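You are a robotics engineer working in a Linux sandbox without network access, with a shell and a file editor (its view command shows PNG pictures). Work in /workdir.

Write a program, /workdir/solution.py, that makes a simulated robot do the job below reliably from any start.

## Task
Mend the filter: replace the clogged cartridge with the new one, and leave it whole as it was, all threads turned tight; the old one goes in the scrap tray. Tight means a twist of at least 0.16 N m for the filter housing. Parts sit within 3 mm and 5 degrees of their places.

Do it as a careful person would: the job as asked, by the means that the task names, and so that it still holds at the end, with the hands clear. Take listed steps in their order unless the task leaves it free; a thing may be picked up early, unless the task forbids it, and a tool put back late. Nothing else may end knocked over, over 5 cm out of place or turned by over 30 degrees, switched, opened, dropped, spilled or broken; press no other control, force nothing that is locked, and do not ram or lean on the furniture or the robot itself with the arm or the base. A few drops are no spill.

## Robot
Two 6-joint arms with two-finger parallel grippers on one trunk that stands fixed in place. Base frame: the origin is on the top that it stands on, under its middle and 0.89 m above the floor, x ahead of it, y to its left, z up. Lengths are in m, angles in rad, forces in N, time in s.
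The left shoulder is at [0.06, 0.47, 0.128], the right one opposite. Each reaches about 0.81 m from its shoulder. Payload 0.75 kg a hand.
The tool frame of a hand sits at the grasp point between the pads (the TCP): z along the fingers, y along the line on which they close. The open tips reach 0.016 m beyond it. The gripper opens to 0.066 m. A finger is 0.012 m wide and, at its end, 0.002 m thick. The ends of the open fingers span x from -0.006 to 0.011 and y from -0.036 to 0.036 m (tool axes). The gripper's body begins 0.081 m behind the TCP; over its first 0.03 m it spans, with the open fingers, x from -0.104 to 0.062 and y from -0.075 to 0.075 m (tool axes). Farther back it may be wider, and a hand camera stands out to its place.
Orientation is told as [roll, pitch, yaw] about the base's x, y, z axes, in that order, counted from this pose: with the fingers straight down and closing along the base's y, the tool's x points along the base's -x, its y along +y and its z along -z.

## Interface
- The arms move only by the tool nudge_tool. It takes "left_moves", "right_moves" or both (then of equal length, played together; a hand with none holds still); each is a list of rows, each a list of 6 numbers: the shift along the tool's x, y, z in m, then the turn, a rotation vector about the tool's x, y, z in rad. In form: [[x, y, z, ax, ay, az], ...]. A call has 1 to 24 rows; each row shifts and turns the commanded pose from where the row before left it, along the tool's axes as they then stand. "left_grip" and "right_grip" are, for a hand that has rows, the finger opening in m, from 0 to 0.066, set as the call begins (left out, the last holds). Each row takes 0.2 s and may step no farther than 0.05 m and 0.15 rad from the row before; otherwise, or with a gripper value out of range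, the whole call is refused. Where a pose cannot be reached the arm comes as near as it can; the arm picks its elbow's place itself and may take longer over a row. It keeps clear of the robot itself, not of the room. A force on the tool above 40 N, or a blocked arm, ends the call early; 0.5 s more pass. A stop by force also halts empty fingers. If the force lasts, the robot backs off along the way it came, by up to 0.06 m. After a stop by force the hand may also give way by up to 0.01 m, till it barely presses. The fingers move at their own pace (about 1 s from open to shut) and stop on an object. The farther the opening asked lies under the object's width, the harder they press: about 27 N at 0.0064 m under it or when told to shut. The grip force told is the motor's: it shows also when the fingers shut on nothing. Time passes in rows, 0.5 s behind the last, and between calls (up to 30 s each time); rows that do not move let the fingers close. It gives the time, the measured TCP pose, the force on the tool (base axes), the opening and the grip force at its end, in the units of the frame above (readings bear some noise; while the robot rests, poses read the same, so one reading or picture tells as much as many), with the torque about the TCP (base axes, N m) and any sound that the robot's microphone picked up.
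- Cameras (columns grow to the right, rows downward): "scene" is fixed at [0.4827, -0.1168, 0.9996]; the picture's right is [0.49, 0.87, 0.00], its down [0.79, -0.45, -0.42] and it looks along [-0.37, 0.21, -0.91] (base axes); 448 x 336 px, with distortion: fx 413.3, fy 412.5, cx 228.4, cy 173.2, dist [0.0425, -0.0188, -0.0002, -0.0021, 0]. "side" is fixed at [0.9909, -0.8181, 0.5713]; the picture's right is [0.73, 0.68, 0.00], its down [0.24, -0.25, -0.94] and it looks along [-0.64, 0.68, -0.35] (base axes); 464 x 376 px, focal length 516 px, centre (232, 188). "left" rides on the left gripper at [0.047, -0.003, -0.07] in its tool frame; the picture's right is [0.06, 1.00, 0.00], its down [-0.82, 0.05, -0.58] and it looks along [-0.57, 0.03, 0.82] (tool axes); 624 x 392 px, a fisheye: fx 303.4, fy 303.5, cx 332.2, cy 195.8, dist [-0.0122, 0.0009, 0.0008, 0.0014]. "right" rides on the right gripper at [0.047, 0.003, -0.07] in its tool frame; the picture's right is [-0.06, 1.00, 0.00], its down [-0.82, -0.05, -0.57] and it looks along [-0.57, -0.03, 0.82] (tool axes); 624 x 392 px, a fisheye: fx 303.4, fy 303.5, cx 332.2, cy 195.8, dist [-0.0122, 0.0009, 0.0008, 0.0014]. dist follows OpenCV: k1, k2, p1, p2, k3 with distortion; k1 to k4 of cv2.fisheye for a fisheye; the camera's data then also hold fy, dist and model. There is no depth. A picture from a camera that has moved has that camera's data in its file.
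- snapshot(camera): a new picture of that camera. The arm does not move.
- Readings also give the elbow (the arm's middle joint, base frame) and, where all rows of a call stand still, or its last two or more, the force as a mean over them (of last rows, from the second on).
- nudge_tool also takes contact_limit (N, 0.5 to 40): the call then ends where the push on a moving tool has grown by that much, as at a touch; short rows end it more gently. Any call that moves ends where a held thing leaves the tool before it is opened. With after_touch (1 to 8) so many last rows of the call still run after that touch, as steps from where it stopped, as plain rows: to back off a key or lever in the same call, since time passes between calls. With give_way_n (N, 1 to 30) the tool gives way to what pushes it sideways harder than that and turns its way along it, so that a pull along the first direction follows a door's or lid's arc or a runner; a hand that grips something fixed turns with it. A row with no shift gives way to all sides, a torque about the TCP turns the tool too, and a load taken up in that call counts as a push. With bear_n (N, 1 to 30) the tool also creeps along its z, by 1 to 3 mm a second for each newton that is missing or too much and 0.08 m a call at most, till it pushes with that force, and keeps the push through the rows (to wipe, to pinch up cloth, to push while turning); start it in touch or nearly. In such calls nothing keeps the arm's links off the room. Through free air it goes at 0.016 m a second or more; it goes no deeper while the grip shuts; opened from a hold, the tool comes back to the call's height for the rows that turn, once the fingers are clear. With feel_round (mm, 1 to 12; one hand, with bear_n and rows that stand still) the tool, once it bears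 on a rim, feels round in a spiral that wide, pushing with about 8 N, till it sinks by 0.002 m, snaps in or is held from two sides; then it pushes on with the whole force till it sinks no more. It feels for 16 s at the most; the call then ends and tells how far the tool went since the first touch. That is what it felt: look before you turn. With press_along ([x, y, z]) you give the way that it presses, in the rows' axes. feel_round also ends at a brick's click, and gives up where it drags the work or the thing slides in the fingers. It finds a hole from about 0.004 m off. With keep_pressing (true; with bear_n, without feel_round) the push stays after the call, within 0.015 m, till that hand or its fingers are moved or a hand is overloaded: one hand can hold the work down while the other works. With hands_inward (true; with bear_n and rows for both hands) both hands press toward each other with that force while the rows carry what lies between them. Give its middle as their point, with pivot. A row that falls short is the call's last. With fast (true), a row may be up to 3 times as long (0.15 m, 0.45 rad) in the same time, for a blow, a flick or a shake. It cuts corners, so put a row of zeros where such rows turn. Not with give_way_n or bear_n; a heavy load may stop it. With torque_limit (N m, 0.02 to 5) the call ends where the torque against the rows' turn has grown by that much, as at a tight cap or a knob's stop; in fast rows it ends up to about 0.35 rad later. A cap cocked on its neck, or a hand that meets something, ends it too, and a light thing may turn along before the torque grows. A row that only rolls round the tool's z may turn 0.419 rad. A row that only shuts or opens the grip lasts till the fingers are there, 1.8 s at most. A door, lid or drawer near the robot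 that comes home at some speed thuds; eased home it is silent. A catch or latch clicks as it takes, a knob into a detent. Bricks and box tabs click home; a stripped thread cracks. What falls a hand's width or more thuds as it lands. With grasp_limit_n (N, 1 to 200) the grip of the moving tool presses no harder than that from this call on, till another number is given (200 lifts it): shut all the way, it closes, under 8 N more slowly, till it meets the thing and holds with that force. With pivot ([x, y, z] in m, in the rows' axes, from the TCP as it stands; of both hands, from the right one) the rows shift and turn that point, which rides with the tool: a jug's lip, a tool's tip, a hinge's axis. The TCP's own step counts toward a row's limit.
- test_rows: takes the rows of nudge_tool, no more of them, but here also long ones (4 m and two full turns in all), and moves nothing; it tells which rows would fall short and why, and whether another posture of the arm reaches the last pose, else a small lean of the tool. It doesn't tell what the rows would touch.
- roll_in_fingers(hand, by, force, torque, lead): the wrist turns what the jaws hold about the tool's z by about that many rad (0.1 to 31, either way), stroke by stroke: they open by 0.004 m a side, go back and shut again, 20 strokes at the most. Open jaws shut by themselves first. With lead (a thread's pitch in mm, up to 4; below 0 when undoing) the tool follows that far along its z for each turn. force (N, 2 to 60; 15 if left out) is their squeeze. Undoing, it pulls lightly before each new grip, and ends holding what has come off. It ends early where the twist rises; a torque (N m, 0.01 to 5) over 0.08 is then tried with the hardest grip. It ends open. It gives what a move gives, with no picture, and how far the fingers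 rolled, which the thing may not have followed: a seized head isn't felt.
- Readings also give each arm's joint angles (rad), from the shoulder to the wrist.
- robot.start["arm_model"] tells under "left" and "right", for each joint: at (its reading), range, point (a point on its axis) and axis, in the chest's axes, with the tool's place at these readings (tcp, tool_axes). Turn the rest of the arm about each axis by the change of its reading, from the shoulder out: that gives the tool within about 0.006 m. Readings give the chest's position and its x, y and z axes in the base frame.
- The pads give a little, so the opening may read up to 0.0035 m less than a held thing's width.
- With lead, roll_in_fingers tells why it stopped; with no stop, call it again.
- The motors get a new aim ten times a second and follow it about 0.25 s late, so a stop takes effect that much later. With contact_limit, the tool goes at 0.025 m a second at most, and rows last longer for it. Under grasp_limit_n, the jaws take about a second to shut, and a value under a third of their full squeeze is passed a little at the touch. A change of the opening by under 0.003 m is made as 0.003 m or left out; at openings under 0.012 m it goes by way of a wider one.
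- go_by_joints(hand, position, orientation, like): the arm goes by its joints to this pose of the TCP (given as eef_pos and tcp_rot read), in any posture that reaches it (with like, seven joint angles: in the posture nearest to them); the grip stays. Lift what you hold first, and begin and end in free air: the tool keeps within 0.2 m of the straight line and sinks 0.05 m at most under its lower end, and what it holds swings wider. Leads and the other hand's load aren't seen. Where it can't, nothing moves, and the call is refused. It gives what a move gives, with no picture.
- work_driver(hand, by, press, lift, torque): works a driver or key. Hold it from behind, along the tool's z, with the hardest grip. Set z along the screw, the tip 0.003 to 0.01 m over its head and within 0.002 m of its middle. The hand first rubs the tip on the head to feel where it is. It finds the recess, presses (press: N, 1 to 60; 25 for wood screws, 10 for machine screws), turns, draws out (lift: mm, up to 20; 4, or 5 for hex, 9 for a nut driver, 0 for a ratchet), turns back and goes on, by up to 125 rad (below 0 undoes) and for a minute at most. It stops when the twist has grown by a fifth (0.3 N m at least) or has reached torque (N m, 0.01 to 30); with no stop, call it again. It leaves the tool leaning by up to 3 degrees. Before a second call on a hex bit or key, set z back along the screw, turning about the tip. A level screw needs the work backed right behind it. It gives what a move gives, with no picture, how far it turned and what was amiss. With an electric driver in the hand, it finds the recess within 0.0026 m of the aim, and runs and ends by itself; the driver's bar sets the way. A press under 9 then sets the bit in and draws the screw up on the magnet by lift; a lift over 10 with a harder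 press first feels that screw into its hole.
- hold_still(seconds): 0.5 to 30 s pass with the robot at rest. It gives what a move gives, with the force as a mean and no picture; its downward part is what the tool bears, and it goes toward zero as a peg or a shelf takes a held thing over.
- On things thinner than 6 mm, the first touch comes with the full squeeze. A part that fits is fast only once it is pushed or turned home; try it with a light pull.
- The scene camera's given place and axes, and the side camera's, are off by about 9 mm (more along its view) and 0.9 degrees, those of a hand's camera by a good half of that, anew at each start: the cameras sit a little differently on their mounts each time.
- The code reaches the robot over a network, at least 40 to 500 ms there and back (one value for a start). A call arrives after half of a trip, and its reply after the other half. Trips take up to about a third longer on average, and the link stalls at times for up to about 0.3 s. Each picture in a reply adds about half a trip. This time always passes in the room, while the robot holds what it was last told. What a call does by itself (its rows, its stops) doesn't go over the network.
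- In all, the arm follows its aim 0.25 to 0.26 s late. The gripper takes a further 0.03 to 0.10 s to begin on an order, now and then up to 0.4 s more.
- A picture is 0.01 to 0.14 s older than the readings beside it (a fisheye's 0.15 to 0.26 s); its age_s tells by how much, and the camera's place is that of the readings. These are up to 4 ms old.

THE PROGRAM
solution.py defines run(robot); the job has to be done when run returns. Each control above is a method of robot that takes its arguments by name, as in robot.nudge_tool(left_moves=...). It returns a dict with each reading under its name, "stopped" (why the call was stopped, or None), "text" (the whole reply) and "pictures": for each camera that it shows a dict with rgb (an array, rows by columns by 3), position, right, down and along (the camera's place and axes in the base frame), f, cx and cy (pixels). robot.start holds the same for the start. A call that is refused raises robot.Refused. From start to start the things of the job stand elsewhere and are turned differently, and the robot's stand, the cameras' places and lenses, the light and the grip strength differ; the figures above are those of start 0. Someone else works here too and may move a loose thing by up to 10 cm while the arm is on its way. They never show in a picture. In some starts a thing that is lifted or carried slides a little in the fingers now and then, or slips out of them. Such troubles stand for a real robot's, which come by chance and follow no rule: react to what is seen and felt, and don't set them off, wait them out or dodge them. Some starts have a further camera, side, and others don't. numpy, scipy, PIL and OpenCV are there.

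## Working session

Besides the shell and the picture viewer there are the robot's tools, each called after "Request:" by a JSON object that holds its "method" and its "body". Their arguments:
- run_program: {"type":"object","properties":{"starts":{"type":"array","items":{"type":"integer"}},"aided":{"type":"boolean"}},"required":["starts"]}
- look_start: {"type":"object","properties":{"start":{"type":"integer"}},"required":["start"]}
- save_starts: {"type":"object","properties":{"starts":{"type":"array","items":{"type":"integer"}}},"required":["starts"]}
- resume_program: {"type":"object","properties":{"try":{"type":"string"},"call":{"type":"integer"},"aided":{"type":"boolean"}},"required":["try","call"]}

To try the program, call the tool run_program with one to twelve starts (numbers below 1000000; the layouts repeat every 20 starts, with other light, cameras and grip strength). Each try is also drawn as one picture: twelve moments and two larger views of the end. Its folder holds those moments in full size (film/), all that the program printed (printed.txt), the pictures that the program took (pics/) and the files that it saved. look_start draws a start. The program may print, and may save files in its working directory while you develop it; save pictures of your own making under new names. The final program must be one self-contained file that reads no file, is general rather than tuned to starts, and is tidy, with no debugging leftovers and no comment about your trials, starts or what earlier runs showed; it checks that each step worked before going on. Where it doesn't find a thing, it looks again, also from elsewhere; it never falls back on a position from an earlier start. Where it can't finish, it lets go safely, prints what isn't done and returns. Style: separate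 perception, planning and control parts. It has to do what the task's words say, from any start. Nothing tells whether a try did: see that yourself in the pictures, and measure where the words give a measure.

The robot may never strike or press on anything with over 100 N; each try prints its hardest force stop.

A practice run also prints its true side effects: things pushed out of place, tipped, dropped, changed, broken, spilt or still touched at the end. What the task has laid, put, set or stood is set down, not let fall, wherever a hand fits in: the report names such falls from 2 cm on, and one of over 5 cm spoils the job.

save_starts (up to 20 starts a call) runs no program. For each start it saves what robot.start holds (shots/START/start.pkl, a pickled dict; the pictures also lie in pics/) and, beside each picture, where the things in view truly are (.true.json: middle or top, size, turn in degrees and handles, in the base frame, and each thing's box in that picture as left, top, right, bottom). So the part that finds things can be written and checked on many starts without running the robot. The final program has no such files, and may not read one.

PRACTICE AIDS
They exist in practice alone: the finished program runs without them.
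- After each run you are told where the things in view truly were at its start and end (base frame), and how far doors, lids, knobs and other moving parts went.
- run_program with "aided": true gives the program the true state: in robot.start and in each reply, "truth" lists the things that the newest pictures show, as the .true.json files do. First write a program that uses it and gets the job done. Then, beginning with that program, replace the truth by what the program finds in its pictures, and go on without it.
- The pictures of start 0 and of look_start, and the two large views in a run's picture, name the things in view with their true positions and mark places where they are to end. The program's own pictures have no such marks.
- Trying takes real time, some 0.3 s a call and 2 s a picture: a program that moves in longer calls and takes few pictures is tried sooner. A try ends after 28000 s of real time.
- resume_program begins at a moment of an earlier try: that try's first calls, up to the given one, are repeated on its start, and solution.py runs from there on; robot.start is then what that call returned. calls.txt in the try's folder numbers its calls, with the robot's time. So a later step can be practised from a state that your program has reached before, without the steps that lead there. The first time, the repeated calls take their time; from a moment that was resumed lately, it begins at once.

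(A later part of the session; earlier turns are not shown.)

Request:
{"method": "run_program", "body": {"starts": [500,501,502,503,504,505,506,507,516,517,518,519], "aided": false}}

```text
start 500: the program ran to its end; ended at 658 s after 375 calls; force stops 0; side effects: none; picture: runs/052_start500/film.png
truly, at the start (base frame, m): water filter base middle [0.204, 0.009, 0.098], turned 99.0 degrees; new cartridge middle [0.124, 0.279, 0.057], turned 98.0 degrees; filter housing middle [0.212, -0.037, 0.093], turned 99.0 degrees; scrap top [0.075, -0.234, 0.004], turned 81.0 degrees; scrap tray middle [0.075, -0.234, 0.015], turned 81.0 degrees; blue saucer tray middle [0.086, 0.273, 0.006], turned 98.0 degrees
truly, at the end (base frame, m): water filter base middle [0.204, 0.009, 0.098], turned 99.0 degrees; new cartridge middle [0.212, -0.036, 0.078], turned 26.0 degrees; filter housing middle [0.212, -0.037, 0.093], turned -145.0 degrees; clogged cartridge middle [0.077, -0.219, 0.057], turned 115.0 degrees; scrap top [0.075, -0.234, 0.004], turned 81.0 degrees; blue saucer tray middle [0.086, 0.273, 0.006], turned 98.0 degrees; scrap tray middle [0.075, -0.234, 0.015], turned 81.0 degrees
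The filter has its new cartridge and is tight; the old one is in the scrap tray.

start 501: the program ran to its end; ended at 589 s after 349 calls; force stops 0; side effects: none; picture: runs/052_start501/film.png
truly, at the start (base frame, m): water filter base middle [0.148, -0.011, 0.098], turned -77.0 degrees; new cartridge middle [0.042, -0.251, 0.057], turned -97.0 degrees; filter housing middle [0.138, 0.034, 0.093], turned -77.0 degrees; scrap top [0.121, 0.268, 0.004], turned -68.0 degrees; water filter leaflet middle [0.368, -0.096, 0.133], turned -93.0 degrees; scrap tray middle [0.121, 0.268, 0.015], turned -68.0 degrees; blue saucer tray middle [0.079, -0.255, 0.006], turned -97.0 degrees
truly, at the end (base frame, m): water filter base middle [0.148, -0.012, 0.098], turned -77.0 degrees; new cartridge middle [0.138, 0.034, 0.078], turned -20.0 degrees; filter housing middle [0.138, 0.033, 0.093], turned 47.0 degrees; clogged cartridge middle [0.123, 0.267, 0.057], turned -70.0 degrees; scrap top [0.121, 0.268, 0.004], turned -68.0 degrees; scrap tray middle [0.121, 0.268, 0.015], turned -68.0 degrees; water filter leaflet middle [0.368, -0.096, 0.133], turned -93.0 degrees; blue saucer tray middle [0.079, -0.255, 0.006], turned -97.0 degrees
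The filter has its new cartridge and is tight; the old one is in the scrap tray.

start 502: the program ran to its end; ended at 635 s after 352 calls; force stops 0; side effects: none; picture: runs/052_start502/film.png
truly, at the start (base frame, m): water filter base middle [0.187, -0.016, 0.098], turned -121.0 degrees; new cartridge middle [0.153, -0.269, 0.057], turned -86.0 degrees; filter housing middle [0.211, 0.023, 0.093], turned -121.0 degrees; scrap top [0.196, 0.263, 0.004], turned -63.0 degrees; water filter leaflet middle [0.471, -0.077, 0.133], turned -79.0 degrees; scrap tray middle [0.196, 0.263, 0.015], turned -63.0 degrees; blue saucer tray middle [0.191, -0.266, 0.006], turned -86.0 degrees
truly, at the end (base frame, m): water filter base middle [0.187, -0.016, 0.098], turned -121.0 degrees; new cartridge middle [0.211, 0.024, 0.078], turned -14.0 degrees; filter housing middle [0.211, 0.023, 0.093], turned 15.0 degrees; clogged cartridge middle [0.217, 0.261, 0.057], turned -103.0 degrees; scrap top [0.196, 0.263, 0.004], turned -63.0 degrees; scrap tray middle [0.196, 0.263, 0.015], turned -63.0 degrees; blue saucer tray middle [0.191, -0.266, 0.006], turned -86.0 degrees
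The filter has its new cartridge and is tight; the old one is in the scrap tray.

start 503: the program ran to its end; ended at 658 s after 386 calls; force stops 0; side effects: none; picture: runs/052_start503/film.png
truly, at the start (base frame, m): water filter base middle [0.266, -0.043, 0.098], turned -78.0 degrees; new cartridge middle [0.08, -0.284, 0.057], turned -119.0 degrees; filter housing middle [0.257, 0.002, 0.093], turned -78.0 degrees; scrap top [0.081, 0.223, 0.004], turned -70.0 degrees; water filter leaflet middle [0.494, -0.124, 0.133], turned -94.0 degrees; blue saucer tray middle [0.113, -0.303, 0.006], turned -119.0 degrees; scrap tray middle [0.081, 0.223, 0.015], turned -70.0 degrees
truly, at the end (base frame, m): water filter base middle [0.266, -0.043, 0.098], turned -78.0 degrees; new cartridge middle [0.257, 0.002, 0.078], turned -56.0 degrees; filter housing middle [0.257, 0.002, 0.093], turned 162.0 degrees; clogged cartridge middle [0.081, 0.222, 0.057], turned -96.0 degrees; scrap top [0.081, 0.223, 0.004], turned -70.0 degrees; blue saucer tray middle [0.113, -0.303, 0.006], turned -119.0 degrees; scrap tray middle [0.081, 0.223, 0.015], turned -70.0 degrees; water filter leaflet middle [0.494, -0.124, 0.133], turned -94.0 degrees
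The filter has its new cartridge and is tight; the old one is in the scrap tray.

start 504: the program ran to its end; ended at 618 s after 380 calls; force stops 0; side effects: none; picture: runs/052_start504/film.png
truly, at the start (base frame, m): water filter base middle [0.171, -0.019, 0.098], turned -74.0 degrees; new cartridge middle [0.043, -0.297, 0.057], turned -80.0 degrees; filter housing middle [0.158, 0.026, 0.093], turned -74.0 degrees; scrap top [0.044, 0.25, 0.004], turned -71.0 degrees; water filter leaflet middle [0.452, -0.06, 0.133], turned -72.0 degrees; blue saucer tray middle [0.08, -0.291, 0.006], turned -80.0 degrees; scrap tray middle [0.044, 0.25, 0.015], turned -71.0 degrees
truly, at the end (base frame, m): water filter base middle [0.17, -0.018, 0.098], turned -75.0 degrees; new cartridge middle [0.158, 0.026, 0.078], turned -2.0 degrees; filter housing middle [0.158, 0.026, 0.093], turned 50.0 degrees; clogged cartridge middle [0.046, 0.265, 0.057], turned -86.0 degrees; scrap top [0.044, 0.25, 0.004], turned -71.0 degrees; blue saucer tray middle [0.08, -0.291, 0.006], turned -80.0 degrees
The filter has its new cartridge and is tight; the old one is in the scrap tray.

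start 505: the program ran to its end; ended at 667 s after 377 calls; force stops 0; side effects: none; picture: runs/052_start505/film.png
truly, at the start (base frame, m): water filter base middle [0.178, -0.013, 0.098], turned -123.0 degrees; new cartridge middle [0.034, -0.246, 0.057], turned -85.0 degrees; filter housing middle [0.203, 0.026, 0.093], turned -123.0 degrees; scrap top [0.128, 0.257, 0.004], turned -61.0 degrees; water filter leaflet middle [0.463, -0.021, 0.133], turned -91.0 degrees; scrap tray middle [0.128, 0.257, 0.015], turned -61.0 degrees; blue saucer tray middle [0.072, -0.243, 0.006], turned -85.0 degrees
truly, at the end (base frame, m): water filter base middle [0.178, -0.013, 0.098], turned -123.0 degrees; new cartridge middle [0.203, 0.027, 0.078], turned -9.0 degrees; filter housing middle [0.203, 0.026, 0.093], turned 16.0 degrees; clogged cartridge middle [0.149, 0.259, 0.057], turned -118.0 degrees; scrap top [0.128, 0.257, 0.004], turned -61.0 degrees; scrap tray middle [0.128, 0.257, 0.015], turned -61.0 degrees; blue saucer tray middle [0.072, -0.243, 0.006], turned -85.0 degrees
The filter has its new cartridge and is tight; the old one is in the scrap tray.

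start 506: the program ran to its end; ended at 564 s after 342 calls; force stops 0; side effects: none; picture: runs/052_start506/film.png
truly, at the start (base frame, m): water filter base middle [0.175, -0.009, 0.098], turned -107.0 degrees; new cartridge middle [0.06, -0.271, 0.057], turned -111.0 degrees; filter housing middle [0.188, 0.035, 0.093], turned -107.0 degrees; scrap top [0.151, 0.252, 0.004], turned -60.0 degrees; water filter leaflet middle [0.424, -0.112, 0.133], turned -97.0 degrees; scrap tray middle [0.151, 0.252, 0.015], turned -60.0 degrees; blue saucer tray middle [0.095, -0.284, 0.006], turned -111.0 degrees
truly, at the end (base frame, m): water filter base middle [0.175, -0.009, 0.098], turned -106.0 degrees; new cartridge middle [0.188, 0.035, 0.078], turned -37.0 degrees; filter housing middle [0.188, 0.035, 0.093], turned 20.0 degrees; clogged cartridge middle [0.16, 0.235, 0.057], turned -101.0 degrees; scrap top [0.151, 0.252, 0.004], turned -60.0 degrees; scrap tray middle [0.151, 0.252, 0.015], turned -60.0 degrees; blue saucer tray middle [0.095, -0.284, 0.006], turned -111.0 degrees; water filter leaflet middle [0.424, -0.112, 0.133], turned -97.0 degrees
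The filter has its new cartridge and is tight; the old one is in the scrap tray.

start 507: the program ran to its end; ended at 641 s after 374 calls; force stops 0; side effects: none; picture: runs/052_start507/film.png
truly, at the start (base frame, m): water filter base middle [0.185, 0.029, 0.098], turned 99.0 degrees; new cartridge middle [0.176, 0.265, 0.057], turned 75.0 degrees; filter housing middle [0.192, -0.016, 0.093], turned 99.0 degrees; scrap top [0.074, -0.234, 0.004], turned 93.0 degrees; blue saucer tray middle [0.14, 0.274, 0.006], turned 75.0 degrees; scrap tray middle [0.074, -0.234, 0.015], turned 93.0 degrees
truly, at the end (base frame, m): water filter base middle [0.185, 0.029, 0.098], turned 99.0 degrees; new cartridge middle [0.192, -0.016, 0.078], turned 3.0 degrees; filter housing middle [0.193, -0.016, 0.093], turned -128.0 degrees; clogged cartridge middle [0.091, -0.221, 0.057], turned 109.0 degrees; scrap top [0.074, -0.233, 0.004], turned 93.0 degrees; blue saucer tray middle [0.14, 0.274, 0.006], turned 75.0 degrees; scrap tray middle [0.074, -0.233, 0.015], turned 93.0 degrees
The filter has its new cartridge and is tight; the old one is in the scrap tray.

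start 516: the program ran to its end; ended at 670 s after 342 calls; force stops 0; side effects: none; picture: runs/052_start516/film.png
truly, at the start (base frame, m): water filter base middle [0.184, 0.012, 0.098], turned 82.0 degrees; new cartridge middle [0.16, 0.316, 0.057], turned 123.0 degrees; filter housing middle [0.178, -0.033, 0.093], turned 82.0 degrees; scrap top [0.168, -0.267, 0.004], turned 59.0 degrees; blue saucer tray middle [0.128, 0.295, 0.006], turned 123.0 degrees; scrap tray middle [0.168, -0.267, 0.015], turned 59.0 degrees
truly, at the end (base frame, m): water filter base middle [0.184, 0.012, 0.098], turned 82.0 degrees; new cartridge middle [0.178, -0.034, 0.078], turned 48.0 degrees; filter housing middle [0.178, -0.033, 0.093], turned -158.0 degrees; clogged cartridge middle [0.175, -0.256, 0.057], turned 71.0 degrees; scrap top [0.168, -0.267, 0.004], turned 59.0 degrees; scrap tray middle [0.168, -0.267, 0.015], turned 59.0 degrees; blue saucer tray middle [0.129, 0.295, 0.006], turned 123.0 degrees
The filter has its new cartridge and is tight; the old one is in the scrap tray.

start 517: the program ran to its end; ended at 575 s after 348 calls; force stops 0; side effects: none; picture: runs/052_start517/film.png
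truly, at the start (base frame, m): water filter base middle [0.149, -0.063, 0.098], turned -80.0 degrees; new cartridge middle [0.144, -0.287, 0.057], turned -109.0 degrees; filter housing middle [0.142, -0.018, 0.093], turned -80.0 degrees; scrap top [0.156, 0.191, 0.004], turned -77.0 degrees; water filter leaflet middle [0.444, -0.166, 0.133], turned -87.0 degrees; blue saucer tray middle [0.18, -0.299, 0.006], turned -109.0 degrees; scrap tray middle [0.156, 0.191, 0.015], turned -77.0 degrees
truly, at the end (base frame, m): water filter base middle [0.149, -0.063, 0.098], turned -80.0 degrees; new cartridge middle [0.142, -0.017, 0.078], turned -29.0 degrees; filter housing middle [0.142, -0.018, 0.093], turned 49.0 degrees; clogged cartridge middle [0.142, 0.198, 0.057], turned -72.0 degrees; scrap top [0.156, 0.191, 0.004], turned -77.0 degrees; blue saucer tray middle [0.18, -0.299, 0.006], turned -109.0 degrees; water filter leaflet middle [0.444, -0.166, 0.133], turned -87.0 degrees; scrap tray middle [0.156, 0.191, 0.015], turned -77.0 degrees
The filter has its new cartridge and is tight; the old one is in the scrap tray.

start 518: the program ran to its end; ended at 598 s after 339 calls; force stops 0; side effects: none; picture: runs/052_start518/film.png
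truly, at the start (base frame, m): water filter base middle [0.228, -0.016, 0.098], turned -52.0 degrees; new cartridge middle [0.159, -0.273, 0.057], turned -76.0 degrees; filter housing middle [0.199, 0.02, 0.093], turned -52.0 degrees; scrap top [0.113, 0.252, 0.004], turned -125.0 degrees; water filter leaflet middle [0.496, -0.002, 0.133], turned -90.0 degrees; blue saucer tray middle [0.195, -0.263, 0.006], turned -76.0 degrees; scrap tray middle [0.113, 0.252, 0.015], turned -125.0 degrees
truly, at the end (base frame, m): water filter base middle [0.228, -0.016, 0.098], turned -52.0 degrees; new cartridge middle [0.2, 0.021, 0.078], turned -3.0 degrees; filter housing middle [0.199, 0.02, 0.093], turned 75.0 degrees; clogged cartridge middle [0.116, 0.241, 0.057], turned -55.0 degrees; scrap top [0.113, 0.252, 0.004], turned -125.0 degrees; blue saucer tray middle [0.195, -0.263, 0.006], turned -76.0 degrees; scrap tray middle [0.113, 0.252, 0.015], turned -125.0 degrees
The filter has its new cartridge and is tight; the old one is in the scrap tray.

start 519: the program ran to its end; ended at 591 s after 359 calls; force stops 0; side effects: none; picture: runs/052_start519/film.png
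truly, at the start (base frame, m): water filter base middle [0.218, 0.016, 0.098], turned -93.0 degrees; new cartridge middle [0.116, -0.263, 0.057], turned -108.0 degrees; filter housing middle [0.221, 0.062, 0.093], turned -93.0 degrees; scrap top [0.072, 0.267, 0.004], turned -98.0 degrees; water filter leaflet middle [0.465, -0.047, 0.133], turned -94.0 degrees; scrap tray middle [0.072, 0.267, 0.015], turned -98.0 degrees; blue saucer tray middle [0.152, -0.275, 0.006], turned -108.0 degrees
truly, at the end (base frame, m): water filter base middle [0.218, 0.016, 0.098], turned -93.0 degrees; new cartridge middle [0.222, 0.062, 0.078], turned -35.0 degrees; filter housing middle [0.221, 0.062, 0.093], turned 40.0 degrees; clogged cartridge middle [0.093, 0.262, 0.057], turned -107.0 degrees; scrap top [0.072, 0.267, 0.004], turned -98.0 degrees; blue saucer tray middle [0.152, -0.275, 0.006], turned -108.0 degrees; scrap tray middle [0.072, 0.267, 0.015], turned -98.0 degrees
The filter has its new cartridge and is tight; the old one is in the scrap tray.
```

View /workdir/runs/052_start503/film.png

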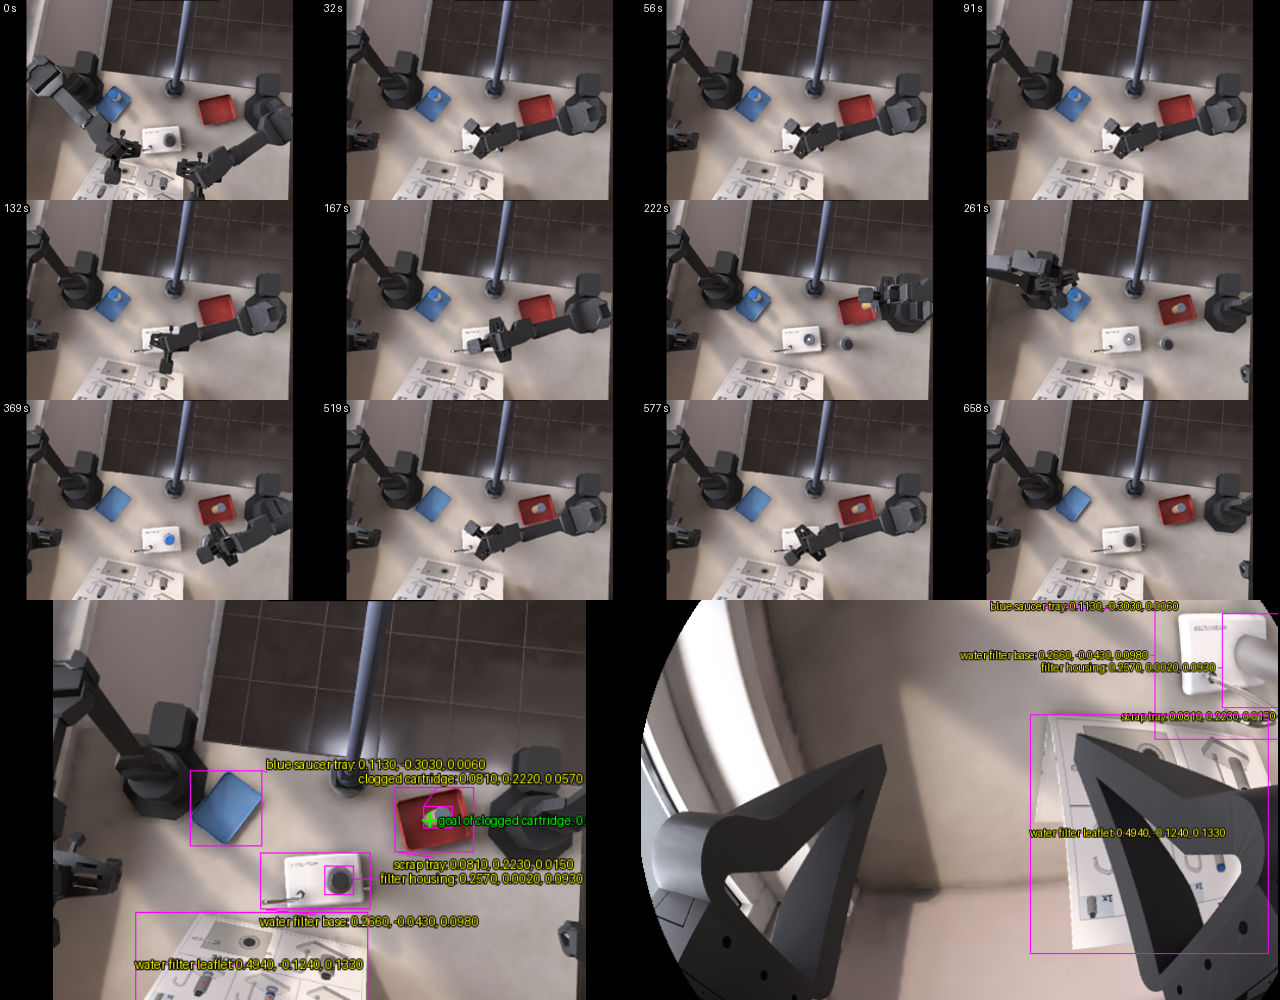

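Request:
{"method": "run_program", "body": {"starts": [608,609,610,611,612,613,614,615,622,625,629,633], "aided": false}}

```text
start 608: the program ran to its end; ended at 686 s after 354 calls; force stops 0; side effects: none; picture: runs/053_start608/film.png
truly, at the start (base frame, m): water filter base middle [0.262, -0.024, 0.098], turned -82.0 degrees; new cartridge middle [0.155, -0.275, 0.057], turned -120.0 degrees; filter housing middle [0.255, 0.022, 0.093], turned -82.0 degrees; scrap top [0.171, 0.239, 0.004], turned -92.0 degrees; water filter leaflet middle [0.492, -0.077, 0.133], turned -88.0 degrees; scrap tray middle [0.171, 0.239, 0.015], turned -92.0 degrees; blue saucer tray middle [0.188, -0.294, 0.006], turned -120.0 degrees
truly, at the end (base frame, m): water filter base middle [0.262, -0.024, 0.098], turned -82.0 degrees; new cartridge middle [0.255, 0.022, 0.078], turned -51.0 degrees; filter housing middle [0.255, 0.022, 0.093], turned 164.0 degrees; clogged cartridge middle [0.162, 0.214, 0.057], turned -84.0 degrees; scrap top [0.171, 0.239, 0.004], turned -92.0 degrees; blue saucer tray middle [0.188, -0.294, 0.006], turned -120.0 degrees; scrap tray middle [0.171, 0.239, 0.015], turned -92.0 degrees
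The filter has its new cartridge and is tight; the old one is in the scrap tray.

start 609: the program ran to its end; ended at 645 s after 365 calls; force stops 0; side effects: none; picture: runs/053_start609/film.png
truly, at the start (base frame, m): water filter base middle [0.142, 0.04, 0.098], turned 95.0 degrees; new cartridge middle [0.109, 0.282, 0.057], turned 78.0 degrees; filter housing middle [0.146, -0.006, 0.093], turned 95.0 degrees; scrap top [0.147, -0.257, 0.004], turned 77.0 degrees; scrap tray middle [0.147, -0.257, 0.015], turned 77.0 degrees; blue saucer tray middle [0.072, 0.289, 0.006], turned 78.0 degrees
truly, at the end (base frame, m): water filter base middle [0.142, 0.038, 0.098], turned 95.0 degrees; new cartridge middle [0.146, -0.008, 0.078], turned -1.0 degrees; filter housing middle [0.146, -0.008, 0.093], turned -146.0 degrees; clogged cartridge middle [0.142, -0.259, 0.057], turned 81.0 degrees; scrap top [0.147, -0.257, 0.004], turned 77.0 degrees; scrap tray middle [0.147, -0.257, 0.015], turned 77.0 degrees; blue saucer tray middle [0.072, 0.29, 0.006], turned 78.0 degrees
The filter has its new cartridge and is tight; the old one is in the scrap tray.

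start 610: the program ran to its end; ended at 623 s after 378 calls; force stops 0; side effects: none; picture: runs/053_start610/film.png
truly, at the start (base frame, m): water filter base middle [0.184, 0.032, 0.098], turned 106.0 degrees; new cartridge middle [0.161, 0.271, 0.057], turned 97.0 degrees; filter housing middle [0.197, -0.012, 0.093], turned 106.0 degrees; scrap top [0.058, -0.241, 0.004], turned 100.0 degrees; blue saucer tray middle [0.123, 0.266, 0.006], turned 97.0 degrees; scrap tray middle [0.058, -0.241, 0.015], turned 100.0 degrees
truly, at the end (base frame, m): water filter base middle [0.184, 0.032, 0.098], turned 106.0 degrees; new cartridge middle [0.197, -0.011, 0.078], turned 26.0 degrees; filter housing middle [0.197, -0.012, 0.093], turned -140.0 degrees; clogged cartridge middle [0.06, -0.264, 0.057], turned 130.0 degrees; scrap top [0.058, -0.241, 0.004], turned 100.0 degrees; blue saucer tray middle [0.123, 0.266, 0.006], turned 97.0 degrees; scrap tray middle [0.058, -0.241, 0.015], turned 100.0 degrees
The filter has its new cartridge and is tight; the old one is in the scrap tray.

start 611: the program ran to its end; ended at 591 s after 372 calls; force stops 0; side effects: none; picture: runs/053_start611/film.png
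truly, at the start (base frame, m): water filter base middle [0.186, 0.033, 0.098], turned 81.0 degrees; new cartridge middle [0.125, 0.259, 0.057], turned 80.0 degrees; filter housing middle [0.179, -0.012, 0.093], turned 81.0 degrees; scrap top [0.097, -0.231, 0.004], turned 77.0 degrees; scrap tray middle [0.097, -0.231, 0.015], turned 77.0 degrees; blue saucer tray middle [0.088, 0.265, 0.006], turned 80.0 degrees
truly, at the end (base frame, m): water filter base middle [0.186, 0.033, 0.098], turned 81.0 degrees; new cartridge middle [0.179, -0.013, 0.078], turned 2.0 degrees; filter housing middle [0.179, -0.012, 0.093], turned -155.0 degrees; clogged cartridge middle [0.1, -0.232, 0.057], turned 88.0 degrees; scrap top [0.097, -0.231, 0.004], turned 77.0 degrees; blue saucer tray middle [0.088, 0.265, 0.006], turned 80.0 degrees; scrap tray middle [0.097, -0.231, 0.015], turned 77.0 degrees
The filter has its new cartridge and is tight; the old one is in the scrap tray.

start 612: the program ran to its end; ended at 560 s after 350 calls; force stops 0; side effects: none; picture: runs/053_start612/film.png
truly, at the start (base frame, m): water filter base middle [0.149, -0.016, 0.098], turned -103.0 degrees; new cartridge middle [0.136, -0.258, 0.057], turned -111.0 degrees; filter housing middle [0.159, 0.029, 0.093], turned -103.0 degrees; scrap top [0.085, 0.258, 0.004], turned -96.0 degrees; water filter leaflet middle [0.461, -0.09, 0.133], turned -111.0 degrees; blue saucer tray middle [0.172, -0.272, 0.006], turned -111.0 degrees; scrap tray middle [0.085, 0.258, 0.015], turned -96.0 degrees
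truly, at the end (base frame, m): water filter base middle [0.15, -0.015, 0.098], turned -103.0 degrees; new cartridge middle [0.159, 0.03, 0.078], turned -29.0 degrees; filter housing middle [0.16, 0.03, 0.093], turned 26.0 degrees; clogged cartridge middle [0.09, 0.251, 0.057], turned -109.0 degrees; scrap top [0.085, 0.257, 0.004], turned -96.0 degrees; blue saucer tray middle [0.172, -0.272, 0.006], turned -111.0 degrees; scrap tray middle [0.085, 0.257, 0.015], turned -96.0 degrees
The filter has its new cartridge and is tight; the old one is in the scrap tray.

start 613: the program ran to its end; ended at 579 s after 361 calls; force stops 0; side effects: none; picture: runs/053_start613/film.png
truly, at the start (base frame, m): water filter base middle [0.158, -0.035, 0.098], turned -108.0 degrees; new cartridge middle [0.081, -0.28, 0.057], turned -74.0 degrees; filter housing middle [0.171, 0.009, 0.093], turned -108.0 degrees; scrap top [0.17, 0.238, 0.004], turned -53.0 degrees; water filter leaflet middle [0.431, 0.035, 0.133], turned -99.0 degrees; scrap tray middle [0.17, 0.238, 0.015], turned -53.0 degrees; blue saucer tray middle [0.117, -0.27, 0.006], turned -74.0 degrees
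truly, at the end (base frame, m): water filter base middle [0.158, -0.035, 0.098], turned -107.0 degrees; new cartridge middle [0.172, 0.009, 0.078], turned 1.0 degrees; filter housing middle [0.172, 0.009, 0.093], turned 29.0 degrees; clogged cartridge middle [0.165, 0.236, 0.057], turned -96.0 degrees; scrap top [0.17, 0.238, 0.004], turned -53.0 degrees; scrap tray middle [0.17, 0.238, 0.015], turned -53.0 degrees; blue saucer tray middle [0.117, -0.27, 0.006], turned -74.0 degrees
The filter has its new cartridge and is tight; the old one is in the scrap tray.

start 614: the program ran to its end; ended at 638 s after 387 calls; force stops 0; side effects: none; picture: runs/053_start614/film.png
truly, at the start (base frame, m): water filter base middle [0.191, -0.007, 0.098], turned -104.0 degrees; new cartridge middle [0.166, -0.229, 0.057], turned -105.0 degrees; filter housing middle [0.202, 0.037, 0.093], turned -104.0 degrees; scrap top [0.157, 0.274, 0.004], turned -96.0 degrees; water filter leaflet middle [0.496, -0.144, 0.133], turned -71.0 degrees; scrap tray middle [0.157, 0.274, 0.015], turned -96.0 degrees; blue saucer tray middle [0.203, -0.239, 0.006], turned -105.0 degrees
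truly, at the end (base frame, m): water filter base middle [0.191, -0.007, 0.098], turned -104.0 degrees; new cartridge middle [0.203, 0.038, 0.078], turned -33.0 degrees; filter housing middle [0.202, 0.038, 0.093], turned 116.0 degrees; clogged cartridge middle [0.162, 0.269, 0.057], turned -96.0 degrees; scrap top [0.157, 0.273, 0.004], turned -96.0 degrees; scrap tray middle [0.157, 0.273, 0.015], turned -96.0 degrees; blue saucer tray middle [0.202, -0.239, 0.006], turned -105.0 degrees; water filter leaflet middle [0.496, -0.144, 0.133], turned -71.0 degrees
The filter has its new cartridge and is tight; the old one is in the scrap tray.

start 615: the program ran to its end; ended at 564 s after 360 calls; force stops 0; side effects: none; picture: runs/053_start615/film.png
truly, at the start (base frame, m): water filter base middle [0.216, -0.019, 0.098], turned -86.0 degrees; new cartridge middle [0.111, -0.263, 0.057], turned -70.0 degrees; filter housing middle [0.212, 0.027, 0.093], turned -86.0 degrees; scrap top [0.173, 0.266, 0.004], turned -91.0 degrees; water filter leaflet middle [0.455, 0.072, 0.133], turned -74.0 degrees; scrap tray middle [0.173, 0.266, 0.015], turned -91.0 degrees; blue saucer tray middle [0.146, -0.25, 0.006], turned -70.0 degrees
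truly, at the end (base frame, m): water filter base middle [0.216, -0.019, 0.098], turned -86.0 degrees; new cartridge middle [0.212, 0.027, 0.078], turned 3.0 degrees; filter housing middle [0.212, 0.027, 0.093], turned 41.0 degrees; clogged cartridge middle [0.189, 0.261, 0.057], turned -74.0 degrees; scrap top [0.173, 0.266, 0.004], turned -91.0 degrees; scrap tray middle [0.173, 0.266, 0.015], turned -91.0 degrees; blue saucer tray middle [0.146, -0.25, 0.006], turned -70.0 degrees
The filter has its new cartridge and is tight; the old one is in the scrap tray.

start 622: the program ran to its end; ended at 901 s after 425 calls; force stops 0; side effects: none; picture: runs/053_start622/film.png
truly, at the start (base frame, m): water filter base middle [0.187, -0.016, 0.098], turned -121.0 degrees; new cartridge middle [0.154, -0.269, 0.057], turned -86.0 degrees; filter housing middle [0.211, 0.023, 0.093], turned -121.0 degrees; scrap top [0.196, 0.263, 0.004], turned -63.0 degrees; water filter leaflet middle [0.471, -0.076, 0.133], turned -79.0 degrees; scrap tray middle [0.196, 0.263, 0.015], turned -63.0 degrees; blue saucer tray middle [0.191, -0.266, 0.006], turned -86.0 degrees
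truly, at the end (base frame, m): water filter base middle [0.187, -0.016, 0.098], turned -121.0 degrees; new cartridge middle [0.211, 0.024, 0.078], turned -10.0 degrees; filter housing middle [0.211, 0.023, 0.093], turned 131.0 degrees; clogged cartridge middle [0.195, 0.268, 0.057], turned -112.0 degrees; scrap top [0.196, 0.263, 0.004], turned -63.0 degrees; scrap tray middle [0.196, 0.263, 0.015], turned -63.0 degrees; blue saucer tray middle [0.191, -0.266, 0.006], turned -86.0 degrees
The filter has its new cartridge and is tight; the old one is in the scrap tray.

start 625: the program ran to its end; ended at 548 s after 349 calls; force stops 0; side effects: none; picture: runs/053_start625/film.png
truly, at the start (base frame, m): water filter base middle [0.178, -0.013, 0.098], turned -123.0 degrees; new cartridge middle [0.034, -0.246, 0.057], turned -85.0 degrees; filter housing middle [0.203, 0.026, 0.093], turned -123.0 degrees; scrap top [0.128, 0.257, 0.004], turned -61.0 degrees; water filter leaflet middle [0.463, -0.021, 0.133], turned -91.0 degrees; scrap tray middle [0.128, 0.257, 0.015], turned -61.0 degrees; blue saucer tray middle [0.072, -0.243, 0.006], turned -85.0 degrees
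truly, at the end (base frame, m): water filter base middle [0.178, -0.013, 0.098], turned -123.0 degrees; new cartridge middle [0.203, 0.026, 0.078], turned -10.0 degrees; filter housing middle [0.203, 0.026, 0.093], turned 7.0 degrees; clogged cartridge middle [0.133, 0.234, 0.057], turned -127.0 degrees; scrap top [0.128, 0.257, 0.004], turned -61.0 degrees; scrap tray middle [0.128, 0.257, 0.015], turned -61.0 degrees; blue saucer tray middle [0.072, -0.243, 0.006], turned -85.0 degrees
The filter has its new cartridge and is tight; the old one is in the scrap tray.

start 629: the program ran to its end; ended at 628 s after 398 calls; force stops 0; side effects: none; picture: runs/053_start629/film.png
truly, at the start (base frame, m): water filter base middle [0.142, 0.04, 0.098], turned 95.0 degrees; new cartridge middle [0.109, 0.282, 0.057], turned 78.0 degrees; filter housing middle [0.146, -0.006, 0.093], turned 95.0 degrees; scrap top [0.147, -0.257, 0.004], turned 77.0 degrees; scrap tray middle [0.147, -0.257, 0.015], turned 77.0 degrees; blue saucer tray middle [0.072, 0.289, 0.006], turned 78.0 degrees
truly, at the end (base frame, m): water filter base middle [0.142, 0.04, 0.098], turned 95.0 degrees; new cartridge middle [0.146, -0.006, 0.078], turned -1.0 degrees; filter housing middle [0.146, -0.006, 0.093], turned 162.0 degrees; clogged cartridge middle [0.158, -0.254, 0.057], turned 81.0 degrees; scrap top [0.147, -0.257, 0.004], turned 77.0 degrees; scrap tray middle [0.147, -0.257, 0.015], turned 77.0 degrees; blue saucer tray middle [0.072, 0.289, 0.006], turned 78.0 degrees
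The filter has its new cartridge and is tight; the old one is in the scrap tray.

start 633: the program ran to its end; ended at 648 s after 359 calls; force stops 0; side effects: none; picture: runs/053_start633/film.png
truly, at the start (base frame, m): water filter base middle [0.158, -0.035, 0.098], turned -108.0 degrees; new cartridge middle [0.081, -0.28, 0.057], turned -74.0 degrees; filter housing middle [0.171, 0.009, 0.093], turned -108.0 degrees; scrap top [0.17, 0.238, 0.004], turned -53.0 degrees; water filter leaflet middle [0.431, 0.035, 0.133], turned -99.0 degrees; scrap tray middle [0.17, 0.238, 0.015], turned -53.0 degrees; blue saucer tray middle [0.117, -0.27, 0.006], turned -74.0 degrees
truly, at the end (base frame, m): water filter base middle [0.158, -0.035, 0.098], turned -108.0 degrees; new cartridge middle [0.171, 0.009, 0.078], turned -2.0 degrees; filter housing middle [0.171, 0.009, 0.093], turned 16.0 degrees; clogged cartridge middle [0.177, 0.239, 0.057], turned -95.0 degrees; scrap top [0.17, 0.238, 0.004], turned -53.0 degrees; scrap tray middle [0.17, 0.238, 0.015], turned -53.0 degrees; blue saucer tray middle [0.117, -0.27, 0.006], turned -74.0 degrees
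The filter has its new cartridge and is tight; the old one is in the scrap tray.
```

```bash
cd /workdir && cat dev/sheet.py; for s in runs/052_start* runs/053_start*; do echo $s $(ls $s/pics/*.png 2>/dev/null | wc -l) $(ls $s/pics | grep -c "scene.*png") $(ls $s/pics | grep -c "left.*png") $(ls $s/pics | grep -c "right.*png") $(grep -c . $s/calls.txt); done; awk '{t=$2; if (t-p>12) print FILENAME, $0, t-p; p=t}' runs/053_start622/calls.txt
```

```text
import sys,glob,json
from PIL import Image, ImageDraw
run,a,b=sys.argv[1],int(sys.argv[2]),int(sys.argv[3])
fs=sorted(glob.glob(f'/workdir/runs/{run}/pics/*.png'))[a:b]
W,H,C=260,163,7
im=Image.new('RGB',(W*C,H*((len(fs)+C-1)//C)))
for i,f in enumerate(fs):
    p=Image.open(f).resize((W,H)); ImageDraw.Draw(p).text((3,3),f"{a+i} {f.split('/')[-1]}",fill='yellow'); im.paste(p,(i%C*W,i//C*H))
im.save(sys.argv[4] if len(sys.argv)>4 else '/workdir/v/m.png')
runs/052_start500 78 4 14 59 375
runs/052_start501 72 4 52 15 349
runs/052_start502 72 4 52 15 352
runs/052_start503 76 4 57 14 386
runs/052_start504 75 4 57 13 380
runs/052_start505 74 4 54 15 377
runs/052_start506 72 4 54 13 342
runs/052_start507 78 4 13 60 374
runs/052_start516 68 4 15 48 342
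runs/052_start517 72 4 54 13 348
runs/052_start518 71 4 52 14 339
runs/052_start519 71 4 52 14 359
runs/053_start608 71 4 51 15 354
runs/053_start609 75 4 13 57 365
runs/053_start610 75 4 13 57 378
runs/053_start611 76 4 14 57 372
runs/053_start612 70 4 51 14 350
runs/053_start613 72 4 52 15 361
runs/053_start614 73 4 54 14 387
runs/053_start615 72 4 52 15 360
runs/053_start622 91 5 70 14 425
runs/053_start625 70 4 51 14 349
runs/053_start629 79 4 19 55 398
runs/053_start633 74 4 54 15 359
runs/053_start622/calls.txt 164 328.5 s snapshot 13.3
runs/053_start622/calls.txt 165 345.4 s nudge_tool 16.9
runs/053_start622/calls.txt 170 380.2 s nudge_tool 18.6
runs/053_start622/calls.txt 175 410.6 s nudge_tool 14.4
runs/053_start622/calls.txt 181 435.7 s nudge_tool 12.9
runs/053_start622/calls.txt 186 455.9 s nudge_tool 13.1
```

View /workdir/runs/053_start622/film.png

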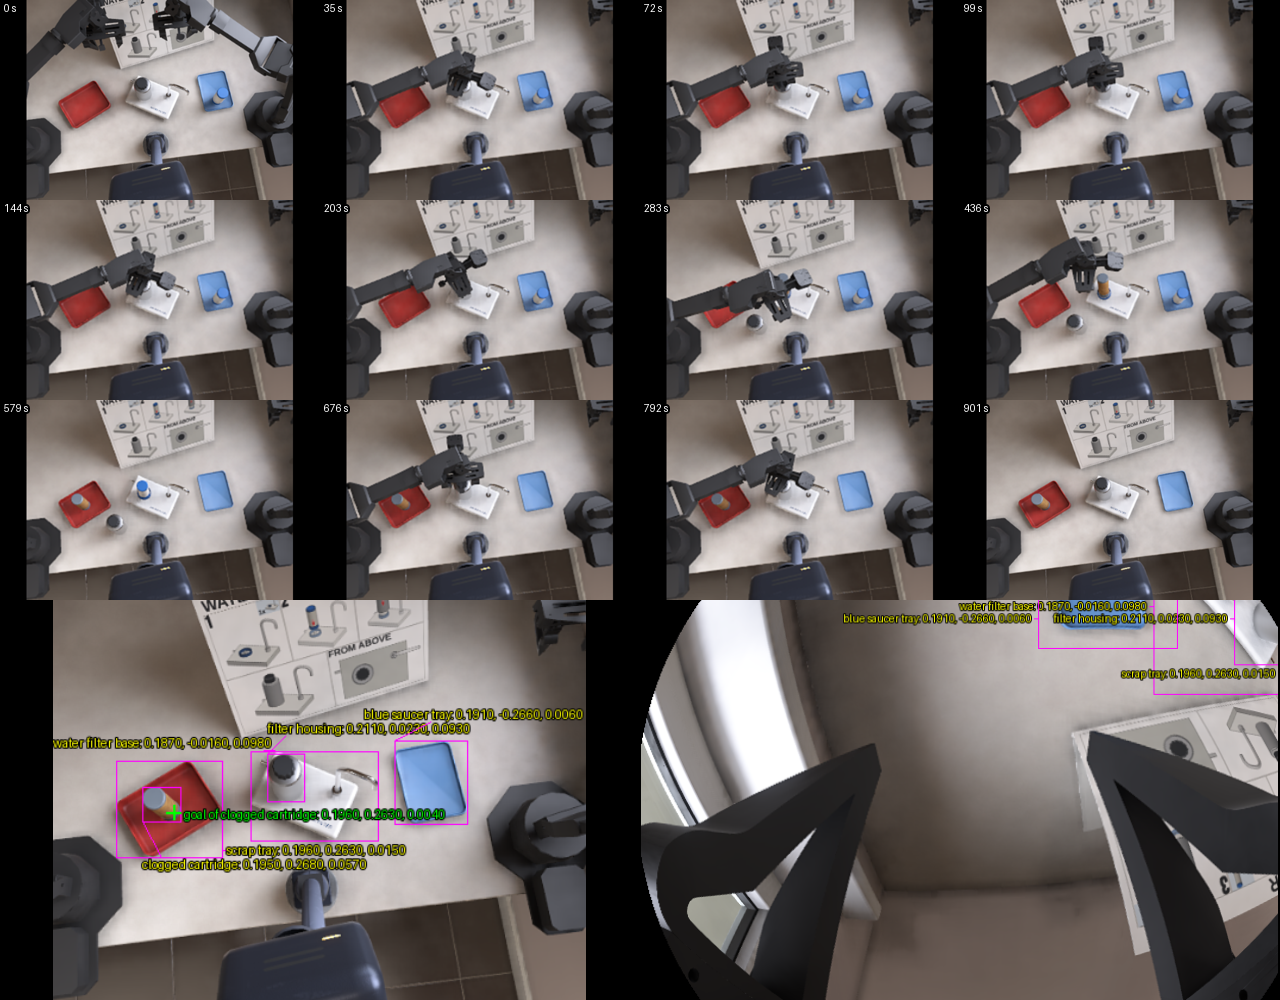

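```bash
cd /workdir && python3 dev/sheet.py 053_start622 20 55 v/m.png && python3 dev/sheet.py 053_start629 18 67 v/m2.png
```

```text
(no output)
```

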